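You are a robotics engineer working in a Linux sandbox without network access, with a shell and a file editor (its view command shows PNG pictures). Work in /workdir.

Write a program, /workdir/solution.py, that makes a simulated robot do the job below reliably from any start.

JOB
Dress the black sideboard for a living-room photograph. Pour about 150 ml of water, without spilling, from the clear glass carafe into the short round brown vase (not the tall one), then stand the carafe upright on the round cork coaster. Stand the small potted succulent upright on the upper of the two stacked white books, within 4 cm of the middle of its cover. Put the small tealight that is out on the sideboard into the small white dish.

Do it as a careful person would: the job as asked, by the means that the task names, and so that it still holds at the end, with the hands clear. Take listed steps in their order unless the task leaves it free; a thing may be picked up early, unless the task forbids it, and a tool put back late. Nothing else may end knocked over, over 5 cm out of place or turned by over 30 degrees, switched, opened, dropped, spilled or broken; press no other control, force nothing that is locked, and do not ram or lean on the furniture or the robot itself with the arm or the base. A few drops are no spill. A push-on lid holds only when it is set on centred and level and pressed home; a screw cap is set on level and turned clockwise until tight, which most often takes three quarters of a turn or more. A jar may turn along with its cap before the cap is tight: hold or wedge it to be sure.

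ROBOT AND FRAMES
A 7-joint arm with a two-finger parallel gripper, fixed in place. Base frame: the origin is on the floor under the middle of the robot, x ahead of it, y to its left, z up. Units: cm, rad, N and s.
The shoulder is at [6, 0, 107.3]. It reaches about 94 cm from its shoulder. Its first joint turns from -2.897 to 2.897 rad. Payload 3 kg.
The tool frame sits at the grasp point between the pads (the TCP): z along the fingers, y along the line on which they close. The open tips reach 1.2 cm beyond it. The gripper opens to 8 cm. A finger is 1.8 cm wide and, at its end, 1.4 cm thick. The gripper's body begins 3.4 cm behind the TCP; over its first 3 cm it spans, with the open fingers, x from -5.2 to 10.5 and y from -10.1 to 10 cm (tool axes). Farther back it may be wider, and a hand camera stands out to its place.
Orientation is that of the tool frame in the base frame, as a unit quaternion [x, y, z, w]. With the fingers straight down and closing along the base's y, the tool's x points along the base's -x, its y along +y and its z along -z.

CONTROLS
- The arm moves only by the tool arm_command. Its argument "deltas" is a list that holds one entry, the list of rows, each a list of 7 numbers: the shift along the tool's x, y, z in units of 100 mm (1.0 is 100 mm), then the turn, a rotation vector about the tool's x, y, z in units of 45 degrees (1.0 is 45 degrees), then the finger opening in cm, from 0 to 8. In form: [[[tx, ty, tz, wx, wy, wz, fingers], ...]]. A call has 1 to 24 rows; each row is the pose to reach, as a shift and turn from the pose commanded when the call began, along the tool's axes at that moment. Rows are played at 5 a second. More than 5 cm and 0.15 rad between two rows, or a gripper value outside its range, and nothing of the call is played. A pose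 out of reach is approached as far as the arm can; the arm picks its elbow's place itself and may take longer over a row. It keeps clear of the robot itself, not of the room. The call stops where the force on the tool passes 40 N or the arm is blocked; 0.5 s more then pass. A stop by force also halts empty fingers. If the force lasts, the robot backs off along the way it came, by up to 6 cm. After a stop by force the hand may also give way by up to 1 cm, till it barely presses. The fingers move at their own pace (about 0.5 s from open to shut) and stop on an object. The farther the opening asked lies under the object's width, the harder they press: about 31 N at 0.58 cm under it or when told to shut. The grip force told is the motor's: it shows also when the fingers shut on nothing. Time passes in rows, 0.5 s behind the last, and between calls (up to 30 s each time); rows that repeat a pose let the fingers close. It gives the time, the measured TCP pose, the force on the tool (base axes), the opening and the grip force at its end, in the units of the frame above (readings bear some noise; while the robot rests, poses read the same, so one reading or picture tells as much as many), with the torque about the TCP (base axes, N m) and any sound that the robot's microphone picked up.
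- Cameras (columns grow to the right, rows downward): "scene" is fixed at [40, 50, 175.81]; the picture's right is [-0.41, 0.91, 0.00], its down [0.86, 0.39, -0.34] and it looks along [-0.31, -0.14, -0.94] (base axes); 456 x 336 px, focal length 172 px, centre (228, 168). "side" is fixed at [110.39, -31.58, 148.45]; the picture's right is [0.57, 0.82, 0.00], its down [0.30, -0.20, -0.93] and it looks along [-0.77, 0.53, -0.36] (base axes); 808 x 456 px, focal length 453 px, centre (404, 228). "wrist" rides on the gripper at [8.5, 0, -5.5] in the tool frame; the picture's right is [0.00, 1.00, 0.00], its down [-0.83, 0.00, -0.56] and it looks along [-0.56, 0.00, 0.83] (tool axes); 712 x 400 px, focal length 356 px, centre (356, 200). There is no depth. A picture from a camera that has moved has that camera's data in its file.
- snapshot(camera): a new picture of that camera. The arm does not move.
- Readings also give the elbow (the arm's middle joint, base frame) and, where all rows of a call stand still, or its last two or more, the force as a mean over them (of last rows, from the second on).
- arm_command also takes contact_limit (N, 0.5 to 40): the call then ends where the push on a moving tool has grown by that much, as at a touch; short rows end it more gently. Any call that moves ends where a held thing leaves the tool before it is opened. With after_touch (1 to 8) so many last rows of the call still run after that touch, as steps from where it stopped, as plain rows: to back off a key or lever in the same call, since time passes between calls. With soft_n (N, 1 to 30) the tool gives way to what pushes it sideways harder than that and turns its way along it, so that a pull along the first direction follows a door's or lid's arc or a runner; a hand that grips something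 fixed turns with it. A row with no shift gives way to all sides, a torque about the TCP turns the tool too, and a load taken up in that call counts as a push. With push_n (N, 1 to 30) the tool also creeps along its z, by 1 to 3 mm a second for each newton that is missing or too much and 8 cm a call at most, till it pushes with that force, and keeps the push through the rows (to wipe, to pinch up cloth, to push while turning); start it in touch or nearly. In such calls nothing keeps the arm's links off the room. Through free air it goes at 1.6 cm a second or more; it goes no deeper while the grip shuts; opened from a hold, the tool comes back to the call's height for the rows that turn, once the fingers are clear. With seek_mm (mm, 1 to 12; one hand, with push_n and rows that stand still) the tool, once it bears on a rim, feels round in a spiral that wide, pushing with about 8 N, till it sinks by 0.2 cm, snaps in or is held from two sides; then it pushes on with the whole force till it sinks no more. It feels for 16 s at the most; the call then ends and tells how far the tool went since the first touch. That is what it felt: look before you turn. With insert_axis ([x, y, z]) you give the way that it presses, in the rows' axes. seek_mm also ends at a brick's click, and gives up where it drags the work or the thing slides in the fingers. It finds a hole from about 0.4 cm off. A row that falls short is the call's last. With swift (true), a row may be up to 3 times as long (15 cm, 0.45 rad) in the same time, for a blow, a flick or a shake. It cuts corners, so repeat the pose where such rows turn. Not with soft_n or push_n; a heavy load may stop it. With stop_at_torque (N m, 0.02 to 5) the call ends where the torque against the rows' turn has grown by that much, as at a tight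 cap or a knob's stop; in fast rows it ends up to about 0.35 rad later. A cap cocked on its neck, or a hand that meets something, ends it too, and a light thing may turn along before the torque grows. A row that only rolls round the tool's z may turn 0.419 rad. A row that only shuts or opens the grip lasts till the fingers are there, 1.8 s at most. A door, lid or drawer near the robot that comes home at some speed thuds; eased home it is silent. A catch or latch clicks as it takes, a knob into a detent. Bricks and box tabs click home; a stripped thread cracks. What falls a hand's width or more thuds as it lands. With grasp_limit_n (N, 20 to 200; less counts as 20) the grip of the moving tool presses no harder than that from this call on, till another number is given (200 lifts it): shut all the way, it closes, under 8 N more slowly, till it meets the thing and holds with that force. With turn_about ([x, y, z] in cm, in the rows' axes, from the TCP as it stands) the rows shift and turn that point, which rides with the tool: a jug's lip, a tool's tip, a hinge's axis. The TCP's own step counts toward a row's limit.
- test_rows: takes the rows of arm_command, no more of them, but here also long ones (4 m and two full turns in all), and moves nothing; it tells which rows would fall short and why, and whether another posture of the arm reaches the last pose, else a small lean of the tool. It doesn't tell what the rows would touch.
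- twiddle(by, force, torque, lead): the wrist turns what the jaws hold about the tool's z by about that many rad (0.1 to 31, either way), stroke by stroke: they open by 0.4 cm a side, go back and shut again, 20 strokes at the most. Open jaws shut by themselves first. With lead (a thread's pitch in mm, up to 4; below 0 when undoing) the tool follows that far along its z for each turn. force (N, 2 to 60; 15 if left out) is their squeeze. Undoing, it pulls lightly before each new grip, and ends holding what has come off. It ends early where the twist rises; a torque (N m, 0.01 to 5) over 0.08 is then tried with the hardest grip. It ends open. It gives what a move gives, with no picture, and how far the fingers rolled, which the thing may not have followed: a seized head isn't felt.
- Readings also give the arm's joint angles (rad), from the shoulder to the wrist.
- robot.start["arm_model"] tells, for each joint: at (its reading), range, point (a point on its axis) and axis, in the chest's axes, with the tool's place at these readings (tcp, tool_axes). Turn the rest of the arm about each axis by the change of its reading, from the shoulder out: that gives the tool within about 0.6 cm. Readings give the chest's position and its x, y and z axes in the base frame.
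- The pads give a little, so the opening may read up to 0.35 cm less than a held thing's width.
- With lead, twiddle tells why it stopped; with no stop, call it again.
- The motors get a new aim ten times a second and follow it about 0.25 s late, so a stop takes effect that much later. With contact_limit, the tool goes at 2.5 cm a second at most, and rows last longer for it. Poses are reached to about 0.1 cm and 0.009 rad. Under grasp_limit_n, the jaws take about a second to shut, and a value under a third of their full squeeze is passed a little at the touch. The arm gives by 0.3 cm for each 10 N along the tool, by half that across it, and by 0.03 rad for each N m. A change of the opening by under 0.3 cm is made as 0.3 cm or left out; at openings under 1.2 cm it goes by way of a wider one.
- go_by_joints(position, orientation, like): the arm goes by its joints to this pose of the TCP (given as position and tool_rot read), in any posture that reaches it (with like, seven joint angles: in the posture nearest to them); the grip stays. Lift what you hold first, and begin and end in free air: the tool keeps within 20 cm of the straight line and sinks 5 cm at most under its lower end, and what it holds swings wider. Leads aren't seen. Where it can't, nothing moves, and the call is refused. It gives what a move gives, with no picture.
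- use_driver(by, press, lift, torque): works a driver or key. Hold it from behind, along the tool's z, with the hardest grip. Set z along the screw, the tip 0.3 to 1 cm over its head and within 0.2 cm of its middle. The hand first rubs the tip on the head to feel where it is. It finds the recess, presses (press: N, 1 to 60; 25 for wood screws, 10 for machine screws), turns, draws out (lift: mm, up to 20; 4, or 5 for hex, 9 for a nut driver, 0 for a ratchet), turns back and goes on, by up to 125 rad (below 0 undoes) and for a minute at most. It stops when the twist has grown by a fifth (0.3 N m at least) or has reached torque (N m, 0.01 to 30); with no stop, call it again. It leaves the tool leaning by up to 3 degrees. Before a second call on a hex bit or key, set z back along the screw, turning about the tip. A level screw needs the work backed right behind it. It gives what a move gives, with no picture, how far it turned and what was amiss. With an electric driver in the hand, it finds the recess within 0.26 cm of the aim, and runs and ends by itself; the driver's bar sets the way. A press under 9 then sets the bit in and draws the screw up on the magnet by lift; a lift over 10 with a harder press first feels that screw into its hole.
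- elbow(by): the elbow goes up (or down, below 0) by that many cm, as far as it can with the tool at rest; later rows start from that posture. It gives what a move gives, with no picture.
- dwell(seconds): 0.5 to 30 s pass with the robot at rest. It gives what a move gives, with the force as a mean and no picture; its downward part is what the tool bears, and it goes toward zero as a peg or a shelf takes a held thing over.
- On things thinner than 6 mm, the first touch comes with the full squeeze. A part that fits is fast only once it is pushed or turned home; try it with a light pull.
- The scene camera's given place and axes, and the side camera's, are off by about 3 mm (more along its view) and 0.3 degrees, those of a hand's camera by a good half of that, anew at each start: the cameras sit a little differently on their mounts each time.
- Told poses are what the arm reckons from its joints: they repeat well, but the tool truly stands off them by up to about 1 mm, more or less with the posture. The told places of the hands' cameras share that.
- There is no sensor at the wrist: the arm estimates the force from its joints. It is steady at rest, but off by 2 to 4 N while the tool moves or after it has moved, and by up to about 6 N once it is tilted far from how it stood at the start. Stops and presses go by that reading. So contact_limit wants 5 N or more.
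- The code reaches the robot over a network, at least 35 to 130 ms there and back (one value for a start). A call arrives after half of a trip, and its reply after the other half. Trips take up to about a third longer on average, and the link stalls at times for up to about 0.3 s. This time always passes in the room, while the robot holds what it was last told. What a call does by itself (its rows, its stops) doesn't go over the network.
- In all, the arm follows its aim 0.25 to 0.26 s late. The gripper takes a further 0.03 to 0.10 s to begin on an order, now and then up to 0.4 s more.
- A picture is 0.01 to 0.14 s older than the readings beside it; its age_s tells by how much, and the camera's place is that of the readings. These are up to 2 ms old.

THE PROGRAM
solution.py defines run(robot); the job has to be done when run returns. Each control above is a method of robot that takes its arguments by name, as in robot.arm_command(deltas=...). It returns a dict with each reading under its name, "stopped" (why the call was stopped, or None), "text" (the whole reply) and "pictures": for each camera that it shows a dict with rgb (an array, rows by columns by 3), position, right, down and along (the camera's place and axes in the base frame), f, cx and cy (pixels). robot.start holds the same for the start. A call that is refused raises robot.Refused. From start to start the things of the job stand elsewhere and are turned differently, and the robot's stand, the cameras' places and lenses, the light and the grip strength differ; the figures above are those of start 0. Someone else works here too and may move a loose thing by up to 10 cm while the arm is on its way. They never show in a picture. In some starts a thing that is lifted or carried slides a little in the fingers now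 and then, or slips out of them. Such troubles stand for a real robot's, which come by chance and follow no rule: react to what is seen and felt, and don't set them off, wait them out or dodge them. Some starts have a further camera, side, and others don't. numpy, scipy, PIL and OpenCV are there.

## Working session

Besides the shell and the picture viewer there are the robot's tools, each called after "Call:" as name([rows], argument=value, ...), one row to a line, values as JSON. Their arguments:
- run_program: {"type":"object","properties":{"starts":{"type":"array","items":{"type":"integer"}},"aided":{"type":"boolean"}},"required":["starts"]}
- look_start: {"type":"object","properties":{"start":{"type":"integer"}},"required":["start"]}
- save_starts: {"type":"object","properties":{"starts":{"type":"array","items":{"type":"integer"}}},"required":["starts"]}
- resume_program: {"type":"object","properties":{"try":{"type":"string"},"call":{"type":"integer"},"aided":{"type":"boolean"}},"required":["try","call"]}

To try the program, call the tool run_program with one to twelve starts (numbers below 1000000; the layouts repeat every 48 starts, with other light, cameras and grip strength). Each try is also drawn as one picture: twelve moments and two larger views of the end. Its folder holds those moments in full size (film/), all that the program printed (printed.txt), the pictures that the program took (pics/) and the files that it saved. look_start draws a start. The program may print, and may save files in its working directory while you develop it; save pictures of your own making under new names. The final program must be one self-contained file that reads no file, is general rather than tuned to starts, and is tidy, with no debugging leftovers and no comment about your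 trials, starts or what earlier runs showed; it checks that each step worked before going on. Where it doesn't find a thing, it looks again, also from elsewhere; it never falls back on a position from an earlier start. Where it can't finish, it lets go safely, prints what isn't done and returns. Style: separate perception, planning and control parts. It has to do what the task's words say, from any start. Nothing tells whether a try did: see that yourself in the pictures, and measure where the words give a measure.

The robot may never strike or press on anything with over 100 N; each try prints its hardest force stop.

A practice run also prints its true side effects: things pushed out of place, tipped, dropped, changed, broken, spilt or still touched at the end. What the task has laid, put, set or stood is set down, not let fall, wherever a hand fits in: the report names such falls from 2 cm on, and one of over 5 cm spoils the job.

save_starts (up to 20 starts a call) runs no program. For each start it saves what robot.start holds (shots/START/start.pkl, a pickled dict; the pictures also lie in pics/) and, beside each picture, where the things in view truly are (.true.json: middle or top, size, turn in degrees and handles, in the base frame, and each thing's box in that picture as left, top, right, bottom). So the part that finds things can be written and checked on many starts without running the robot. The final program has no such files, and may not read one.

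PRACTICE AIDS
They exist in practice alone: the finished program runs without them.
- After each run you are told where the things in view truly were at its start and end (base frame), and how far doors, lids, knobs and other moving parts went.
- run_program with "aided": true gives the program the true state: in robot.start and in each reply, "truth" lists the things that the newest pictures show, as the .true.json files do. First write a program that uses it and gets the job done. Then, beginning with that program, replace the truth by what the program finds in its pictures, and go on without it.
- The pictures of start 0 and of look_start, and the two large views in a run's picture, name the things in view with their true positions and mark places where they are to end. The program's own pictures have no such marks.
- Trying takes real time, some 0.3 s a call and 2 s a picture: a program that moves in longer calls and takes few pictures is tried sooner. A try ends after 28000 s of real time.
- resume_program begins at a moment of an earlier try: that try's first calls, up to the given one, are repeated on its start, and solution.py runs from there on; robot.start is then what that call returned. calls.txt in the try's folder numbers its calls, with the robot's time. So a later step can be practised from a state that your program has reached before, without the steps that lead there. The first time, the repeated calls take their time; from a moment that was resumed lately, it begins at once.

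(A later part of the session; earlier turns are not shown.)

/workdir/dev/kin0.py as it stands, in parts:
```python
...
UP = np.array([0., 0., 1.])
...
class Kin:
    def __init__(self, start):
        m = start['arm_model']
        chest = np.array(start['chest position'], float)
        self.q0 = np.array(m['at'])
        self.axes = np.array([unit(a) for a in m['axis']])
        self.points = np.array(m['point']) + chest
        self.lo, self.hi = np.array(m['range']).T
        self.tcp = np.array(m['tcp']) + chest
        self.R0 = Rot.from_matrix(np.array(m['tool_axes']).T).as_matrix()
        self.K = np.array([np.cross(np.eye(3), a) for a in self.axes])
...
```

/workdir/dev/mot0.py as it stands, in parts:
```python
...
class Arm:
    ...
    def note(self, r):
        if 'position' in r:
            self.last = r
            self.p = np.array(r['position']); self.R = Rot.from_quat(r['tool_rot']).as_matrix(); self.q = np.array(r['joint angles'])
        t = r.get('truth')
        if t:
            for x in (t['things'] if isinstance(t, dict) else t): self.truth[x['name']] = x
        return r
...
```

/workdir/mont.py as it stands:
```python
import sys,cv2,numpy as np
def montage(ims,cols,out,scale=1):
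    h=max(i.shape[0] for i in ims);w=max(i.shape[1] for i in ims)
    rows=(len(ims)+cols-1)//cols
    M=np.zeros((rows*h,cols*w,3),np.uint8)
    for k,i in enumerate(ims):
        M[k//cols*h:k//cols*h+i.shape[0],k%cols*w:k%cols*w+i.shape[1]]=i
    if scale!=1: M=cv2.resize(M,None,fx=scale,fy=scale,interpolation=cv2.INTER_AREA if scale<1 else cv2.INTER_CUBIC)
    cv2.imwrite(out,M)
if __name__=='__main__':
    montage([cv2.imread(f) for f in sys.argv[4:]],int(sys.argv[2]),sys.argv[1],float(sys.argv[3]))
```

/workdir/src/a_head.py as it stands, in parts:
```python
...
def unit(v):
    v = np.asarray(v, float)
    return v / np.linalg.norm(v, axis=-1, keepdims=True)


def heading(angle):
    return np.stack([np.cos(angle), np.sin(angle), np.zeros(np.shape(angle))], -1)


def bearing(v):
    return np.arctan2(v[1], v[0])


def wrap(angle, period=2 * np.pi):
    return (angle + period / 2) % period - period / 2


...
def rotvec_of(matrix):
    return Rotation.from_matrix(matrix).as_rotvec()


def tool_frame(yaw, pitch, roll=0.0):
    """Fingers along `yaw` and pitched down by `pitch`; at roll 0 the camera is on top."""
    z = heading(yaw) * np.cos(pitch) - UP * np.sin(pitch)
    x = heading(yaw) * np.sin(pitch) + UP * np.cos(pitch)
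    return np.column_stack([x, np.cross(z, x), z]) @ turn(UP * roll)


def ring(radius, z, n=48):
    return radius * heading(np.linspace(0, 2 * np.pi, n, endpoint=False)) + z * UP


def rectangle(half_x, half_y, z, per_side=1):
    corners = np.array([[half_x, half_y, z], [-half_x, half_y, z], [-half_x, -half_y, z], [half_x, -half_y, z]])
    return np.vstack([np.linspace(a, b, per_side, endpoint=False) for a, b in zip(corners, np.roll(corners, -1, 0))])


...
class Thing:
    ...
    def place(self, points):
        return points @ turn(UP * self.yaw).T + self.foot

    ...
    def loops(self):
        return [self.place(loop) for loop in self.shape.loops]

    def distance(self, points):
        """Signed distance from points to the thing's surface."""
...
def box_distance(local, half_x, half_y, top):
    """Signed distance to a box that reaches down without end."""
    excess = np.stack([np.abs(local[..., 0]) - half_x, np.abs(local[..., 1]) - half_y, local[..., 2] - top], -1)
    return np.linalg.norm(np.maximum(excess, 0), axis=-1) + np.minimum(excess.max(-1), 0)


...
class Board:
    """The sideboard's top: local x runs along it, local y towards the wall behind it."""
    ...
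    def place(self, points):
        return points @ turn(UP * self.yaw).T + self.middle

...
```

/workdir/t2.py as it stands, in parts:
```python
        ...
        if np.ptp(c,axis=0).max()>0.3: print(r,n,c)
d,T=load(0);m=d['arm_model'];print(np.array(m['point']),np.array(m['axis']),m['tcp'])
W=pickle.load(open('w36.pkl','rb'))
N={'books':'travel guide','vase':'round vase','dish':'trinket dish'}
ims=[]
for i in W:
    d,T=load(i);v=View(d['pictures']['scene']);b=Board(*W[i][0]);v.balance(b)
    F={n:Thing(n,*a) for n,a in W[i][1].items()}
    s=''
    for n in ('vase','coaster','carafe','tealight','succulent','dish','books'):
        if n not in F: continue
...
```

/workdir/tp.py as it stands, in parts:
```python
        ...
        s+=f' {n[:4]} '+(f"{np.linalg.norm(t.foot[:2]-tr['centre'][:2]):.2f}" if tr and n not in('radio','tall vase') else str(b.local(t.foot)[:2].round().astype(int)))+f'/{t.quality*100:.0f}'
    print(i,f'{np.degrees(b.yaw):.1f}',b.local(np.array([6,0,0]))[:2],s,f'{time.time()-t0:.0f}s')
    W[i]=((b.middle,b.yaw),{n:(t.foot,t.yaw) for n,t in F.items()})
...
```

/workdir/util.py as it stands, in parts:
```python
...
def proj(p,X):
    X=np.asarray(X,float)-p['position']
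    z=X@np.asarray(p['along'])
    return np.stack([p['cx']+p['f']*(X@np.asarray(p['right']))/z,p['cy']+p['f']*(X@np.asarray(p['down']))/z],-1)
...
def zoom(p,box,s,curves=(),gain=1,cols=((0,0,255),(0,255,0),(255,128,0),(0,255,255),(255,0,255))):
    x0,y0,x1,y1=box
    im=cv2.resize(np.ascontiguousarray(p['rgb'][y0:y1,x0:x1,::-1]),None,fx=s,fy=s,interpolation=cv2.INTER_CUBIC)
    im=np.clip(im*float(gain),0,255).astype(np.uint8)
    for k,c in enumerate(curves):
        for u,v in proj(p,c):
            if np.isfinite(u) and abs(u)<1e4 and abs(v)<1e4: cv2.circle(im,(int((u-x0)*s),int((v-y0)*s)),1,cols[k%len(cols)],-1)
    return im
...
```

View /workdir/v/a.jpg

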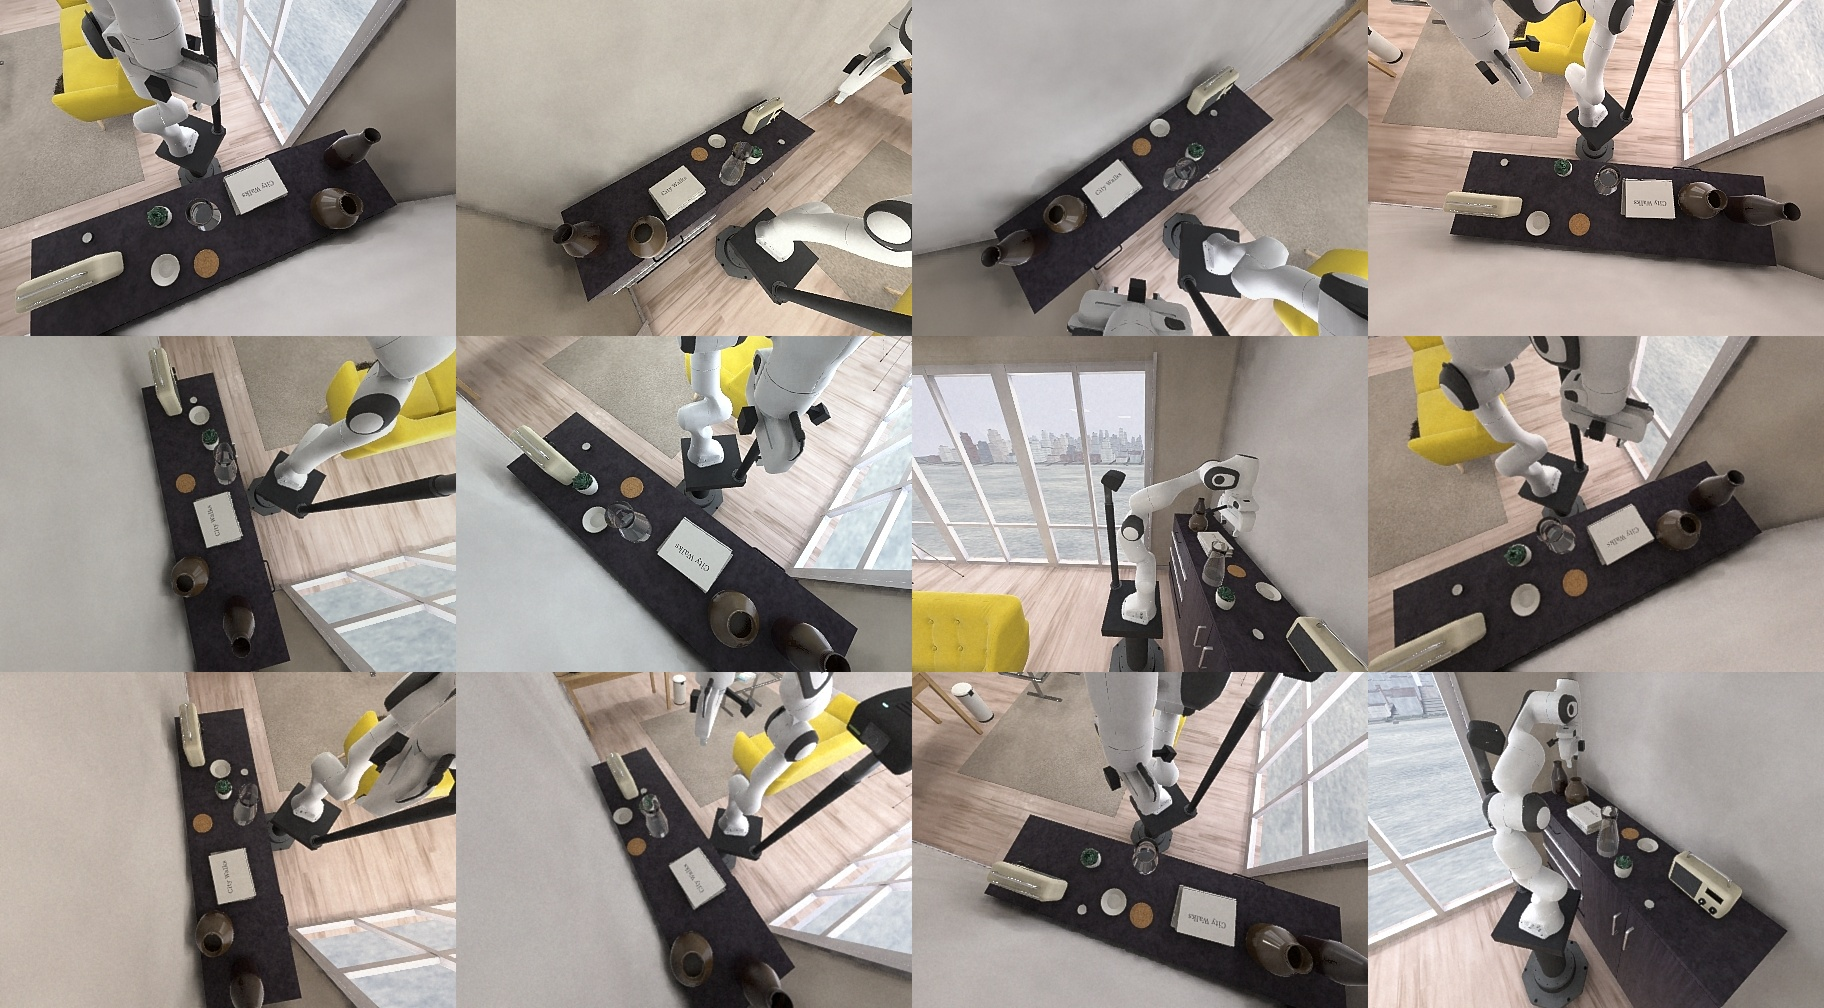

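```bash
cd /workdir && cat > src/c_plan.py <<'E'


# ======================================================================================
# Planning
# ======================================================================================

# Balls round the gripper's body, its camera and the last link: centre in the tool frame, and radius.
HAND_BALLS = np.array([
    (0, -7, -6.8, 3.5), (0, -3.5, -6.8, 3.5), (0, 3.5, -6.8, 3.5), (0, 7, -6.8, 3.5), (0, -8.5, -5.2, 2.3),
    (0, 8.5, -5.2, 2.3), (8.7, 0, -6.3, 2.5), (5.2, 0, -8, 2.0), (-3.6, 0, -6.5, 3.0), (0, 0, -12.5, 5.0),
    (0, -5.5, -13, 3.4), (0, 5.5, -13, 3.4), (0, 0, -19, 5.3), (0, 0, -24.5, 5.5)])
ARM_RADII = np.array([8.0, 8.0, 8.5, 8.5, 7.5, 7.5, 5.5, 5.5, 5.5, 5.5, 6.0])
POSTS = (((6, 0), 9.0, 116.0), ((-16, 17), 4.0, 150.0))  # the robot's base and mast: axis, radius, top
HEAD, HEAD_RADIUS = np.array([-14.0, 17.0, 155.0]), 11.0
FAR = 12.0               # a clearance beyond which nothing matters
STRAIGHT_ELBOW = 0.5     # reading of the fourth joint at full stretch

LOOK_TILT, READY_TILT, LAST_TILT = np.radians([58, 70, 102])


class Kinematics:
    """The arm's geometry, for many postures at once."""

    def __init__(self, start):
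        model, chest = start["arm_model"], np.array(start["chest position"], float)
        self.reference = np.array(model["at"])
        self.axes, self.points = unit(model["axis"]), np.array(model["point"]) + chest
        self.low, self.high = np.array(model["range"]).T
        self.low[3] = STRAIGHT_ELBOW
        self.tcp = np.array(model["tcp"]) + chest
        self.frame = Rotation.from_matrix(np.array(model["tool_axes"]).T).as_matrix()
        self.shoulder = self.points[1]

    def chain(self, joints):
        """Tool positions, tool frames, joint points and joint axes."""
        change = np.atleast_2d(joints) - self.reference
        rotation, shift = np.tile(np.eye(3), (len(change), 1, 1)), np.zeros((len(change), 3))
        points, axes = np.empty((2, len(change), 7, 3))
        for j, angle in enumerate(change.T[..., None, None]):
            points[:, j], axes[:, j] = rotation @ self.points[j] + shift, rotation @ self.axes[j]
            cross = np.cross(np.eye(3), self.axes[j])
            rotation = rotation @ (np.eye(3) + np.sin(angle) * cross + (1 - np.cos(angle)) * (cross @ cross))
            shift = points[:, j] - rotation @ self.points[j]
        return rotation @ self.tcp + shift, rotation @ self.frame, points, axes

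    def solve(self, positions, frames, seeds, rounds=50):
        """Postures near the seeds that reach the poses, and whether they do."""
        joints = np.array(seeds, float)
        for left in range(rounds, -1, -1):
            tcp, frame, points, axes = self.chain(joints)
            error = np.hstack([(positions - tcp) / 30, rotvec_of(frames @ frame.transpose(0, 2, 1))])
            size = np.linalg.norm(error, axis=1)
            if left == 0 or size.max() < 1e-3:
                return joints, size < 4e-3
            rates = np.concatenate([np.cross(axes, tcp[:, None] - points) / 30, axes], 2)
            damping = (1e-4 + 0.02 * np.minimum(size, 1) ** 2)[:, None, None] * np.eye(6)
            step = (rates @ np.linalg.solve(rates.transpose(0, 2, 1) @ rates + damping, error[..., None]))[..., 0]
            step /= np.maximum(1, 2 * np.abs(step).max(1, keepdims=True))
            joints = np.clip(joints + step, self.low + 0.03, self.high - 0.03)

    def postures(self, positions, frames, count, random):
        """Elbow-up postures for the poses, with the index of the pose that each one reaches."""
        index = np.repeat(np.arange(len(positions)), count)
        seeds = random.uniform([-0.9, -0.6, -0.9, 1.2, -2.0, 1.0, -3.0], [0.9, 1.0, 0.9, 2.6, 2.0, 2.8, 1.5],
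                               (len(index), 7))
        seeds[::3, [0, 2, 4]] *= 0.2
        seeds[:, 0] += bearing((positions[index] - self.shoulder).T)
        joints, reached = self.solve(positions[index], frames[index], seeds)
        return joints[reached], index[reached]

    def track(self, joints, positions, frames):
        """The postures that the arm takes along tool paths, and the indices of the paths that it can follow."""
        postures, alive = np.empty(positions.shape[:2] + (7,)), np.arange(len(joints))
        for step in range(positions.shape[1]):
            moved, reached = self.solve(positions[alive, step], frames[alive, step], joints, rounds=3)
            good = reached & (np.abs(moved - joints).max(1) < 0.5)
            alive, joints = alive[good], moved[good]
            postures[alive, step] = joints
            if not len(alive):
                break
        return postures[alive], alive

    def margin(self, joints):
        return np.minimum(joints - self.low, self.high - joints).min(-1)

    def balls(self, joints):
        """Centres and radii of balls round the arm and the hand."""
        tcp, frame, points, axes = self.chain(joints)
        shoulder, elbow, wrist = points[:, 1], points[:, 3], points[:, 4]
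        upper, hinge, fore, side = axes[:, 2], axes[:, 3], axes[:, 4], axes[:, 5]
        arm = np.stack([shoulder + 13 * upper, shoulder + 22 * upper, elbow + 5 * hinge, elbow - 5 * hinge,
                        wrist - 29 * fore, wrist - 22 * fore, wrist - 15 * fore + 6 * side,
                        wrist - 7 * fore + 8 * side, wrist + 8.5 * side, wrist + 4 * side, wrist], 1)
        centres, radii = hand_balls(tcp, frame)
        return np.concatenate([arm, centres], 1), np.r_[ARM_RADII, radii]


def carried(balls, positions, frames):
    """Centres and radii of balls that ride on the tool."""
    return positions[..., None, :] + balls[:, :3] @ np.swapaxes(frames, -1, -2), balls[:, 3]


def hand_balls(positions, frames):
    return carried(HAND_BALLS, positions, frames)


def finger_balls(opening):
    return np.array([(0, side * (opening / 2 + out), z, radius)
                     for side in (-1, 1) for out, z, radius in ((0.7, 0.2, 1.1), (1.2, -2.0, 1.5))])


@dataclass(frozen=True, eq=False)
class Room:
    """What the robot has to keep clear of."""
    board: Board
    things: list

    def without(self, *names):
        return Room(self.board, [thing for thing in self.things if thing.name not in names])

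    def clearance(self, centres, radii, top=True):
        """The least gap between a set of balls and the walls, the things and, if asked, the sideboard."""
        local = self.board.local(centres)
        gap = np.minimum(BOARD_HALF[1] - local[..., 1], BOARD_HALF[0] + 10 - np.abs(local[..., 0]))
        if top:
            gap = np.minimum(gap, box_distance(local, *BOARD_HALF, 0))
        x, y, z = np.ascontiguousarray(np.moveaxis(centres, -1, 0))
        for thing in self.things:
            reach = radii + FAR + (thing.shape.bulk or [thing.shape.radius])[0]
            near = ((x - thing.foot[0]) ** 2 + (y - thing.foot[1]) ** 2 < reach ** 2) \
                & (z < thing.foot[2] + thing.shape.height + FAR + radii)
            gap[near] = np.minimum(gap[near], thing.distance(centres[near]))
        return np.minimum((gap - radii).min(-1), FAR)

    def arm_clearance(self, kinematics, joints):
        """The same for whole postures, which also have to keep off the robot's own base, mast and head."""
        centres, radii = kinematics.balls(joints.reshape(-1, 7))
        own = np.linalg.norm(centres - HEAD, axis=-1) - HEAD_RADIUS
        for axis, radius, top in POSTS:
            beside = np.linalg.norm(centres[..., :2] - axis, axis=-1) - radius
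            own = np.minimum(own, np.hypot(np.maximum(beside, 0), np.maximum(centres[..., 2] - top, 0)))
        beyond_upper_arm = (own - radii)[:, 2:].min(1)
        return np.minimum(self.clearance(centres, radii), beyond_upper_arm).reshape(joints.shape[:-1])


def attitude(keys):
    """A key is a thing's foot, its yaw and its tilt about its own x; this gives the thing's axes."""
    yaw, tilt = keys[..., 3], keys[..., 4, None]
    left = heading(yaw + np.pi / 2)
    return np.stack([heading(yaw), left * np.cos(tilt) + UP * np.sin(tilt),
                     UP * np.cos(tilt) - left * np.sin(tilt)], -1)


def shifted(key, shift):
    return key + np.r_[shift, 0, 0]


@dataclass(frozen=True, eq=False)
class Grip:
    """How the tool holds a thing: the TCP and the tool's axes in the thing's own frame."""
    name: str
    point: np.ndarray
    frame: np.ndarray
    opening: float = OPEN

    def poses(self, keys):
        axes = attitude(keys)
        return keys[..., :3] + axes @ self.point, axes @ self.frame

    def key_at(self, position, frame):
        axes = frame @ self.frame.T
        key = np.array([0, 0, 0, bearing(axes[:, 0]), np.arctan2(axes[2, 1], axes[2, 2])])
        return shifted(key, position - attitude(key) @ self.point)

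    def backed_off(self, key, back, up=0.0):
        return shifted(key, up * UP - back * self.poses(key)[1][:, 2])

    def in_tool(self, points):
        return (points - self.point) @ self.frame

    @cached_property
    def load(self):
        """Balls round the held thing, in the tool frame."""
        shape = SHAPES[self.name]
        size = min(0.4 * shape.radius, shape.height / 2)
        heights = np.linspace(size, shape.height - size, int(shape.height / 6) + 1)
        centres = np.vstack([ring(np.interp(z, *shape.profile.T) - size, z, 5) for z in heights])
        return np.column_stack([self.in_tool(centres), np.full(len(centres), 1.3 * size)])


def grips_for(thing):
    """Ways to hold a thing: the grip, the yaws that it may be taken at, and a cost."""
    def grip(height, pitch, roll, behind=0.0, opening=OPEN):
        return Grip(thing.name, np.array([-behind, 0, height]), tool_frame(0, np.radians(pitch), roll), opening)

    all_round = np.radians(np.arange(0, 360, 15))
    if thing.name == "carafe":
        return [(grip(20.0, 0, 0, behind=0.3), all_round, 0)]
    if thing.name == "succulent":
        narrow_sides = thing.yaw + np.radians(np.arange(0, 360, 45))
        return [(grip(8.1, pitch, roll), narrow_sides, cost)
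                for pitch, roll, cost in ((90, np.pi, 0), (80, np.pi, 5), (80, 0, 5))]
    return [(grip(2.0, pitch, roll, opening=6.0), all_round, cost)
            for pitch, roll, cost in ((90, np.pi, 0), (76, np.pi, 3), (76, 0, 3), (62, 0, 5))]


def pour_key(vase, yaw, side, tilt, back=0.0, above=2.8):
    """The tilted carafe with its lip over the vase's mouth, or drawn back from there; side 1 pours to the right."""
    height, radius = SHAPES["carafe"].profile[-1]
    key = np.array([0, 0, 0, yaw, side * tilt])
    lip = vase.foot + (vase.shape.height + above) * UP + 1.3 * side * heading(yaw + np.pi / 2) - back * heading(yaw)
    return shifted(key, lip - attitude(key) @ [0, -side * radius, height])


def pour_stations(vase, yaw, side):
    """The carafe upright short of the vase, tilted so that the camera sees past it, and ready to pour."""
    return [pour_key(vase, yaw, side, 0.0, back=17, above=19), pour_key(vase, yaw, side, LOOK_TILT, back=17, above=10),
            pour_key(vase, yaw, side, READY_TILT, above=5)]


def spread(corners, counts):
    """Keys along straight pieces between the corners, without the first corner."""
    return np.vstack([a + (b - a) * np.arange(1, n + 1)[:, None] / n for a, b, n in zip(corners, corners[1:], counts)])


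@dataclass(frozen=True, eq=False)
class Route:
    """A way through the stages of handling one thing, as far as it has been planned."""
    grip: Grip
    first: np.ndarray   # posture at the beginning
    joints: np.ndarray  # posture at the end
    key: np.ndarray     # the thing at the end
    cost: float = 0.0
    stages: tuple = ()  # what was chosen for each stage


class Planner:
    """Searches stage by stage for tool paths that the arm can follow without touching anything."""

    def __init__(self, kinematics, room, random):
        self.kinematics, self.room, self.random = kinematics, room, random

    def extend(self, options, loaded=True, support=None, keep=40):
        """The best of some options, each a route with its next choice, that choice's keys and its cost."""
        if not options:
            return []
        routes, choices, keys, costs = zip(*options)
        poses = [route.grip.poses(path) for route, path in zip(routes, keys)]
        positions, frames = (np.array(part) for part in zip(*poses))
        postures, alive = self.kinematics.track(np.array([route.joints for route in routes]), positions, frames)
        room = self.room.without(routes[0].grip.name)
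        strain = np.maximum(1 - self.kinematics.margin(postures) / 0.35, 0) ** 2
        effort = np.array([routes[i].cost + costs[i] for i in alive]) + 3 * strain.max(1) + 3 * strain.mean(1) \
            + 0.2 * np.abs(np.diff(postures, axis=1)).max(2).sum(1)
        best = {}
        for n in np.argsort(effort):
            i, route = alive[n], routes[alive[n]]
            kind = (route.grip, *np.rint(postures[n, -1] / 0.5))
            if (kind in best and best[kind].cost < effort[n]) or sum(r.cost < effort[n] for r in best.values()) >= keep:
                continue
            balls = np.vstack([finger_balls(route.grip.opening)] + [route.grip.load] * loaded)
            gaps = np.minimum(room.arm_clearance(self.kinematics, postures[n]),
                              room.without(support).clearance(*carried(balls, positions[i], frames[i]), top=False))
            tight = np.maximum(1 - gaps / 4, 0) ** 2
            cost = effort[n] + 5 * tight.max() + 8 * tight.mean()
            leaving = loaded and gaps.min() >= gaps[0] - 0.1
            if (gaps.min() > 0.3 or leaving) and (kind not in best or cost < best[kind].cost):
                best[kind] = replace(route, joints=postures[n, -1], key=keys[i][-1], cost=cost,
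                                     stages=route.stages + (choices[i],))
        return sorted(best.values(), key=lambda route: route.cost)[:keep]

    def take(self, thing, joints):
        """Routes that come in on a thing; the stage is its keys at the stand-off, close by and at the grasp."""
        options = []
        for grip, yaws, cost in grips_for(thing):
            stand_offs = ((18, 3), (10, 14)) if thing.name == "carafe" else ((16, 0), (6, 9))
            grasps = [np.r_[thing.foot, yaw, 0] for yaw in yaws]
            ways = [(grip.backed_off(key, *far), grip.backed_off(key, 6), key) for key in grasps for far in stand_offs]
            starts = grip.poses(np.array([way[0] for way in ways]))
            for posture, i in zip(*self.kinematics.postures(*starts, 30 if cost == 0 else 9, self.random)):
                route = Route(grip, posture, posture, ways[i][0])
                extra = cost + i % 2 + 0.15 * np.abs(posture - joints).max()
                options.append((route, ways[i], spread(ways[i][:1] + ways[i], (1, 4, 3)), extra))
        return self.extend(options, loaded=False, keep=60)

    def swing(self, start, end, height):
        """Keys that rise to a height above the top, swing round the shoulder and sink to the end."""
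        ends = np.array([start, end])
        ends[:, 2] = np.maximum(ends[:, 2], TOP + height)
        out = (ends[:, :2] - self.kinematics.shoulder[:2]) @ [1, 1j]
        arc = out[0] * (out[1] / out[0]) ** (np.arange(1, 17) / 16)
        across = spread(ends, (16,))
        across[:, :2] = np.column_stack([arc.real, arc.imag]) + self.kinematics.shoulder[:2]
        return np.vstack([spread((start, ends[0]), (3,)), across, spread((ends[1], end), (3,))])

    def yaw_from_radial(self, key):
        return wrap(key[3] - bearing(key[:3] - self.kinematics.shoulder))

    def turned(self, start, foot, change):
        """The yaw at `foot` that lies `change` off what a plain swing from the start would give."""
        before, after = (bearing(point - self.kinematics.shoulder) for point in (start[:3], foot))
        return start[3] + wrap(after - before) + change

    def pour(self, routes, vase):
        """Routes that go on through pouring; the stage is the way there, and the yaw and side to pour at."""
        if not routes:
            return []
        grip, room, ways = routes[0].grip, self.room.without("carafe"), []
        for yaw in np.radians(np.arange(0, 360, 12)):
            for side in (-1, 1):
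                stations = pour_stations(vase, yaw, side)
                keys = spread(stations + [pour_key(vase, yaw, side, LAST_TILT)] + stations[::-1], (5, 5, 3, 3, 5, 5))
                positions, frames = grip.poses(keys)
                free = room.clearance(*carried(np.vstack([HAND_BALLS, grip.load]), positions, frames)).min() > 1
                if free and len(self.kinematics.postures(positions[12:13], frames[12:13], 12, self.random)[0]):
                    ways.append((side, keys))
        options = []
        for route in routes:
            for side, keys in ways:
                change = self.yaw_from_radial(keys[-1]) - self.yaw_from_radial(route.key)
                keys = keys.copy()
                keys[:, 3] = yaw = self.turned(route.key, keys[-1, :3], change)
                for height in (10, 15, 23):
                    way = self.swing(route.key, keys[-1], height)
                    options.append((route, (way, yaw, side), np.vstack([way, keys]), 0.05 * height))
        return self.extend(options, keep=30)

    def put(self, routes, spot, support):
        """Routes that go on to set the thing on a spot and leave it; the stage is the way to just above the spot."""
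        options = []
        for route in routes:
            for change in np.radians([0, -20, 20, -45, 45, -70, 70, -100, 100, -140, 140, -180, 180]):
                end = np.r_[spot, self.turned(route.key, spot, change), 0]
                over = shifted(end, 4 * UP)
                down_and_away = spread((over, end, route.grip.backed_off(end, 8)), (1, 3))
                for height in (6, 10, 15, 23, 29):
                    way = self.swing(route.key, over, height)
                    options.append((route, way, np.vstack([way, down_and_away]), 0.08 * height))
        return self.extend(options, support=support, keep=1)

    def viewpoints(self, target, joints):
        """Postures from which the wrist camera has a free view of a point, the handiest first."""
        radial = bearing(target - self.kinematics.shoulder)
        positions, frames = [], []
        for steep in np.radians([85, 65, 48]):
            for yaw in radial + np.radians([0, -40, 40, -80, 80]):
                eye = target - 34 * tool_frame(yaw, steep)[:, 2]
                sight = np.linspace(target, eye, 12)[3:]
                if all(thing.distance(sight).min() > 2 for thing in self.room.things):
                    for frame in (tool_frame(yaw, steep + CAMERA_TILT, np.pi), tool_frame(yaw, steep - CAMERA_TILT)):
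                        positions.append(eye - frame @ CAMERA_AT)
                        frames.append(frame)
        return self.reachable(np.array(positions), np.array(frames), joints) if positions else []

    def reachable(self, positions, frames, joints):
        """A roomy posture for each of the poses that has one, the nearest first."""
        postures, index = self.kinematics.postures(positions, frames, 18, self.random)
        if not len(postures):
            return []
        good = (self.free_gap(postures) > 4) & (self.kinematics.margin(postures) > 0.12)
        chosen = {}
        for n in np.argsort(np.linalg.norm(postures - joints, axis=1) + 0.5 * np.abs(postures[:, 2])):
            if good[n]:
                chosen.setdefault(index[n], postures[n])
        return list(chosen.values())

    def free_gap(self, joints):
        """The clearance of postures with open, empty fingers."""
        fingers = carried(finger_balls(OPEN), *self.kinematics.chain(joints.reshape(-1, 7))[:2])
        return np.minimum(self.room.arm_clearance(self.kinematics, joints),
                          self.room.clearance(*fingers).reshape(joints.shape[:-1]))

    def travel(self, start, goal):
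        """Postures through which the empty hand gets to the goal by its joints, or None."""
        ends, count = np.array([start, goal]), 150
        tcp, frame = self.kinematics.chain(ends)[:2]
        vias = []
        for n in (0, 1):
            rise, back, inward = self.random.uniform(0, [[28], [12], [0.3]], (3, count))[..., None]
            lifted = tcp[n] + rise * UP - back * frame[n, :, 2] + inward * (self.kinematics.shoulder - tcp[n]) * [1, 1, 0]
            postures = self.kinematics.solve(lifted, frame[n], np.tile(ends[n], (count, 1)), rounds=8)[0]
            postures[count // 2:] += self.random.normal(0, 0.3, (count - count // 2, 7))
            vias.append(np.vstack([ends[n], np.clip(postures, self.kinematics.low + 0.1, self.kinematics.high - 0.1)]))
        vias[0][1::5], vias[1][2::5] = start, goal
        ways = [(start, first, second, goal) for first, second in zip(*vias)]
        paths = np.array([spread(way, (8, 26, 8)) for way in ways])
        gaps, (start_gap, goal_gap) = self.free_gap(paths), self.free_gap(ends)
        to_start, to_goal = (np.linalg.norm(paths - end, axis=2) for end in ends)
        needed = np.minimum(3, np.minimum(start_gap - 0.5 + 4 * to_start, goal_gap - 0.5 + 4 * to_goal))
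        steps = np.linalg.norm(np.diff(paths, axis=1, prepend=paths[:, :1]), axis=2)
        cost = np.where((gaps > needed).all(1), (steps * (1 + 8 * (1 - gaps / FAR) ** 2)).sum(1), np.inf)
        cost[0] -= 0.4
        if not np.isfinite(cost.min()):
            return None
        way = ways[cost.argmin()]
        return spread(way, [int(np.ceil(np.abs(b - a).max() / 1.1)) for a, b in zip(way, way[1:])])
E
cat > tplan.py <<'E'
import sys,time
from util import *
exec(''.join(open(f'src/{f}.py').read() for f in ('a_head','b_perc','c_plan')))
np.set_printoptions(precision=1,suppress=True,linewidth=220)
W=pickle.load(open('w36.pkl','rb'));W.update({k%48:v for k,v in pickle.load(open('w12.pkl','rb')).items()})
N={'books':'travel guide','vase':'round vase','dish':'trinket dish'}
rng=np.random.default_rng(0)
def world(i):
    d,T=load(i);b=Board(*W[i][0]);F={n:Thing(n,*a) for n,a in W[i][1].items()}
    for n in ('carafe','vase'): F[n]=Thing(n,np.r_[T[N.get(n,n)]['centre'][:2],TOP])
    F['succulent']=replace(F['succulent'],yaw=np.radians(T['succulent']['yaw']+22.5))
    return d,b,F
if __name__=='__main__':
  for i in sorted(W):
    if not eval(sys.argv[1]): continue
    d,b,F=world(i);k=Kinematics(d);q=np.array(d['joint angles']);s=f'{i}'
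    for n,sup,h in (('carafe','coaster',.6),('succulent','books',6),('tealight','dish',.4)):
        P=Planner(k,Room(b,list(F.values())),rng);t0=time.time()
        r=P.take(F[n],q);c=[len(r)]
        if n=='carafe': r=P.pour(r,F['vase']);c.append(len(r))
        r=P.put(r,F[sup].foot+h*UP,sup)
        s+=f' | {n[:3]} {c}'
        if r:
            r=r[0];tr=P.travel(q,r.first);q=r.joints
            s+=f' c{r.cost:.1f} p{np.degrees(np.arcsin(-r.grip.frame[2,2])):.0f} y{np.degrees(P.yaw_from_radial(r.stages[0][-1])):.0f}'
            if n=='carafe': s+=f'>{np.degrees(P.yaw_from_radial(r.stages[1][0][-1])):.0f}s{r.stages[1][2]}'
            s+=f'>{np.degrees(P.yaw_from_radial(r.stages[-1][-1])):.0f} h{r.stages[-1][:,2].max()-TOP:.0f} tr{None if tr is None else len(tr)}'
        else: s+=' FAIL'
        s+=f' {time.time()-t0:.0f}s'
        F[n]=replace(F[n],foot=F[sup].foot+h*UP)
    print(s,flush=True)
E
export OMP_NUM_THREADS=1 OPENBLAS_NUM_THREADS=1; python3 tplan.py "i<4"
```

```text
0 | car [60, 30] c5.9 p-0 y-81>-42s-1>-42 h11 tr3 3s | suc [60] c1.0 p90 y52>32 h10 tr3 2s | tea [60] c5.9 p76 y46>46 h23 tr2 8s
1 | car [60, 30] c6.5 p-0 y-70>-26s-1>-26 h11 tr3 10s | suc [60] c3.1 p90 y90>90 h23 tr4 7s | tea [60] c3.2 p90 y63>63 h23 tr4 8s
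2 | car [60, 30] c6.3 p-0 y-48>-26s-1>-26 h11 trNone 4s | suc [60] c3.3 p90 y9>-91 h15 tr3 4s | tea [0] FAIL 2s
3 | car [60, 30] c5.9 p-0 y43>24s-1>24 h11 tr2 5s | suc [60] c1.2 p90 y12>32 h10 tr3 2s | tea [60] FAIL 6s
```

```bash
cd /workdir && export OMP_NUM_THREADS=1 OPENBLAS_NUM_THREADS=1; (python3 tplan.py "4<=i<20" > v/p1.txt 2>&1 &) ; python3 tplan.py "i>=20" > v/p2.txt 2>&1; sleep 15; cat v/p1.txt v/p2.txt; python3 - <<'E'
from tplan import *
for i in (2,3):
    d,b,F=world(i)
    print(i,b.local(np.array([6,0,0]))[:2],{n:(b.local(t.foot)[:2],round(np.linalg.norm(t.foot[:2]-[6,0]))) for n,t in F.items()},np.degrees(F['radio'].yaw-b.yaw))
E
```

```text
4 | car [60, 28] c7.8 p-0 y-59>-32s-1>-12 h11 tr4 4s | suc [60] c2.8 p90 y103>103 h23 tr3 6s | tea [11] c14.2 p76 y58>38 h15 tr4 6s
5 | car [60, 30] c6.0 p-0 y-86>-62s-1>-107 h11 tr4 4s | suc [0] FAIL 1s | tea [60] c4.8 p90 y68>-32 h23 tr4 9s
6 | car [60, 30] c5.8 p-0 y-65>-45s-1>-25 h11 tr4 7s | suc [60] FAIL 7s | tea [60] c5.8 p76 y-17>-17 h15 trNone 10s
7 | car [60, 26] c6.1 p-0 y-64>-42s-1>-22 h11 tr3 4s | suc [60] c3.1 p90 y33>13 h23 tr3 6s | tea [60] c2.8 p90 y28>28 h23 tr4 6s
8 | car [60, 22] c6.1 p-0 y-88>-45s-1>-45 h11 tr4 3s | suc [60] c5.6 p90 y-177>138 h15 tr4 5s | tea [60] c2.2 p90 y-11>-56 h6 tr3 6s
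9 | car [60, 30] c10.7 p-0 y-81>-56s-1>-36 h11 tr4 4s | suc [60] c2.5 p90 y-30>-50 h23 trNone 4s | tea [0] FAIL 4s
10 | car [60, 30] c7.7 p-0 y-101>-63s-1>-18 h11 tr3 4s | suc [60] FAIL 5s | tea [53] c12.0 p76 y-22>48 h6 tr4 7s
11 | car [60, 27] c7.0 p-0 y-129>-24s-1>-24 h11 tr3 5s | suc [60] c2.1 p90 y-23>-68 h15 tr3 3s | tea [60] c3.0 p90 y42>62 h23 tr5 7s
12 | car [60, 30] c5.8 p-0 y-75>-47s-1>-27 h11 tr2 5s | suc [60] c3.3 p90 y116>71 h29 tr3 6s | tea [60] c8.3 p90 y162>-18 h23 tr4 8s
13 | car [60, 30] c5.8 p-0 y-75>-44s-1>-44 h11 tr3 5s | suc [60] FAIL 6s | tea [60] c2.9 p90 y60>40 h23 tr3 7s
14 | car [60, 30] c5.8 p-0 y-60>-36s-1>-36 h11 tr3 6s | suc [60] c8.9 p80 y-23>-3 h29 tr3 6s | tea [60] c6.7 p90 y46>-24 h23 tr4 7s
15 | car [60, 30] c5.9 p-0 y46>32s-1>32 h11 tr3 6s | suc [60] c1.1 p90 y-31>-51 h10 tr4 2s | tea [60] FAIL 6s
16 | car [60, 30] c6.0 p-0 y-64>-39s-1>-39 h11 tr3 7s | suc [60] c1.1 p90 y10>-35 h10 tr3 2s | tea [60] c2.7 p90 y13>-7 h23 tr3 7s
17 | car [60, 30] c10.3 p-0 y-73>-48s-1>22 h15 tr4 4s | suc [60] c1.1 p90 y52>7 h10 tr3 2s | tea [60] FAIL 4s
18 | car [60, 30] c8.8 p-0 y-35>-33s-1>-33 h11 tr5 6s | suc [60] c1.7 p90 y15>15 h10 tr3 3s | tea [60] c5.6 p90 y-18>-38 h15 tr1 8s
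19 | car [60, 30] c5.9 p-0 y-63>-38s-1>-38 h11 tr3 3s | suc [16] c10.2 p80 y30>10 h29 tr4 3s | tea [60] c6.7 p76 y-54>46 h23 tr3 9s
20 | car [60, 30] c6.2 p-0 y65>34s-1>14 h11 tr3 6s | suc [60] c1.1 p90 y-9>11 h10 tr5 2s | tea [60] c1.0 p90 y4>49 h6 tr2 3s
21 | car [60, 30] c5.9 p-0 y72>50s-1>50 h11 tr2 8s | suc [60] c3.7 p90 y-26>-6 h29 tr3 7s | tea [60] c7.4 p90 y33>33 h6 tr4 7s
22 | car [60, 30] c5.8 p-0 y-54>-30s-1>-30 h11 tr3 6s | suc [60] c4.6 p90 y45>-25 h15 tr4 5s | tea [15] c14.6 p76 y-27>-27 h6 tr2 6s
23 | car [60, 20] c6.7 p-0 y-112>-19s-1>-39 h11 tr3 4s | suc [60] c4.2 p90 y124>-56 h15 tr2 6s | tea [60] c5.9 p90 y46>46 h6 tr3 8s
24 | car [60, 30] c6.0 p-0 y-43>-21s-1>-21 h11 tr3 4s | suc [60] c2.9 p90 y7>-38 h15 tr3 3s | tea [0] FAIL 1s
25 | car [60, 30] c7.1 p-0 y-74>-33s-1>-33 h11 tr3 7s | suc [60] c3.2 p90 y28>28 h29 tr3 6s | tea [60] c4.6 p90 y98>78 h23 tr4 9s
26 | car [60, 30] c5.7 p-0 y71>56s-1>56 h11 tr1 7s | suc [60] c1.0 p90 y-10>10 h10 tr3 2s | tea [0] FAIL 4s
27 | car [60, 30] FAIL 5s | suc [60] c0.8 p90 y12>12 h10 tr1 2s | tea [60] c1.6 p90 y70>25 h6 tr2 4s
28 | car [60, 13] c6.0 p-0 y-107>-58s-1>-58 h11 tr4 3s | suc [60] c1.0 p90 y7>-13 h10 tr3 2s | tea [60] c8.6 p90 y41>-4 h23 tr8 8s
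29 | car [60, 30] c5.9 p-0 y-67>-38s-1>-18 h11 tr3 4s | suc [60] c3.1 p90 y126>106 h29 tr2 6s | tea [0] FAIL 4s
30 | car [60, 30] c6.7 p-0 y-92>-19s-1>-19 h11 tr4 5s | suc [60] c1.1 p90 y-6>-26 h10 tr3 2s | tea [60] c2.7 p90 y8>28 h23 tr2 6s
31 | car [60, 30] c5.8 p-0 y62>55s-1>35 h11 tr2 7s | suc [60] c3.8 p90 y-13>7 h29 tr3 6s | tea [60] c8.0 p76 y-64>76 h6 tr4 7s
32 | car [60, 28] c5.9 p-0 y-77>-48s-1>-28 h11 tr4 3s | suc [60] c1.1 p90 y29>-16 h10 tr3 2s | tea [33] c13.0 p76 y26>46 h23 tr3 9s
33 | car [60, 30] c5.8 p-0 y64>54s-1>34 h11 tr3 9s | suc [60] c1.0 p90 y1>21 h10 tr3 2s | tea [60] c6.5 p90 y-179>161 h6 tr4 8s
34 | car [60, 30] c6.1 p-0 y-42>-21s-1>-21 h11 tr3 4s | suc [60] c2.0 p90 y7>-63 h10 tr5 4s | tea [60] c6.8 p90 y9>149 h6 tr3 4s
35 | car [60, 30] c6.4 p-0 y-66>-39s-1>-19 h11 tr3 4s | suc [60] c2.3 p90 y16>-29 h15 tr4 4s | tea [60] c8.1 p76 y16>61 h23 tr2 8s
2 [ 11.2 -61.5] {'radio': (array([54.8, 10.9]), 84), 'books': (array([-18.8,   0.3]), 69), 'succulent': (array([24.6, -9.8]), 53), 'vase': (array([-41.9,   2.3]), 83), 'tall vase': (array([-60.4,   0.8]), 95), 'carafe': (array([  7.9, -14.3]), 47), 'dish': (array([20.2, 12.3]), 74), 'coaster': (array([5.9, 9.7]), 71), 'tealight': (array([50.6,  1.9]), 75)} 0.0
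3 [ 19.9 -61.5] {'radio': (array([57.7,  4.1]), 76), 'books': (array([-16.3,  -6.3]), 66), 'succulent': (array([ 26. , -16.9]), 45), 'vase': (array([-38.7,  -7.2]), 80), 'tall vase': (array([-58.1,  -5. ]), 96), 'carafe': (array([  4.6, -11.1]), 53), 'dish': (array([34.9, 10.3]), 73), 'coaster': (array([15.5,  9.4]), 71), 'tealight': (array([ 57.6, -17.5]), 58)} 4.774648292756856
```

```bash
cd /workdir && cat > t3.py <<'E'
from tplan import *
ims=[]
for i in sorted(W):
    d,b,F=world(i);s=3.3;im=np.full((150,510,3),60,np.uint8)
    px=lambda p:np.int32(b.local(p)[...,:2]*[s,-s]+[255,75])
    cv2.polylines(im,[px(b.place(rectangle(*BOARD_HALF,0)))],True,(0,0,0))
    for n,c in zip(SHAPES,[(150,220,220),(255,255,255),(0,200,0),(40,90,150),(20,40,90),(255,160,60),(220,220,220),(60,160,240),(255,0,255)]):
        t=F[n]
        if t.shape.bulk: cv2.fillPoly(im,[px(t.loops[0])],c)
        else: cv2.circle(im,px(t.foot).tolist(),int(t.shape.radius*s),c,-1)
    cv2.circle(im,(int(px(np.array([6,0,0]))[0]),147),4,(0,0,255),-1)
    cv2.putText(im,str(i),(5,22),0,0.6,(0,255,255),2);ims.append(im)
montage(ims,3,'v/a.png')
ims=[]
for i in (2,9,24,26,29,5):
    d,b,F=world(i);p=d['pictures'].get('side',d['pictures']['scene']);u,v=np.int32(proj(p,F['tealight' if i!=5 else 'succulent'].foot+5*UP));u=np.clip(u,80,p['rgb'].shape[1]-80);v=np.clip(v,70,p['rgb'].shape[0]-70)
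    ims.append(zoom(p,(u-80,v-70,u+80,v+70),3))
montage(ims,3,'v/b.jpg')
E
python3 t3.py
```

```text
(no output)
```

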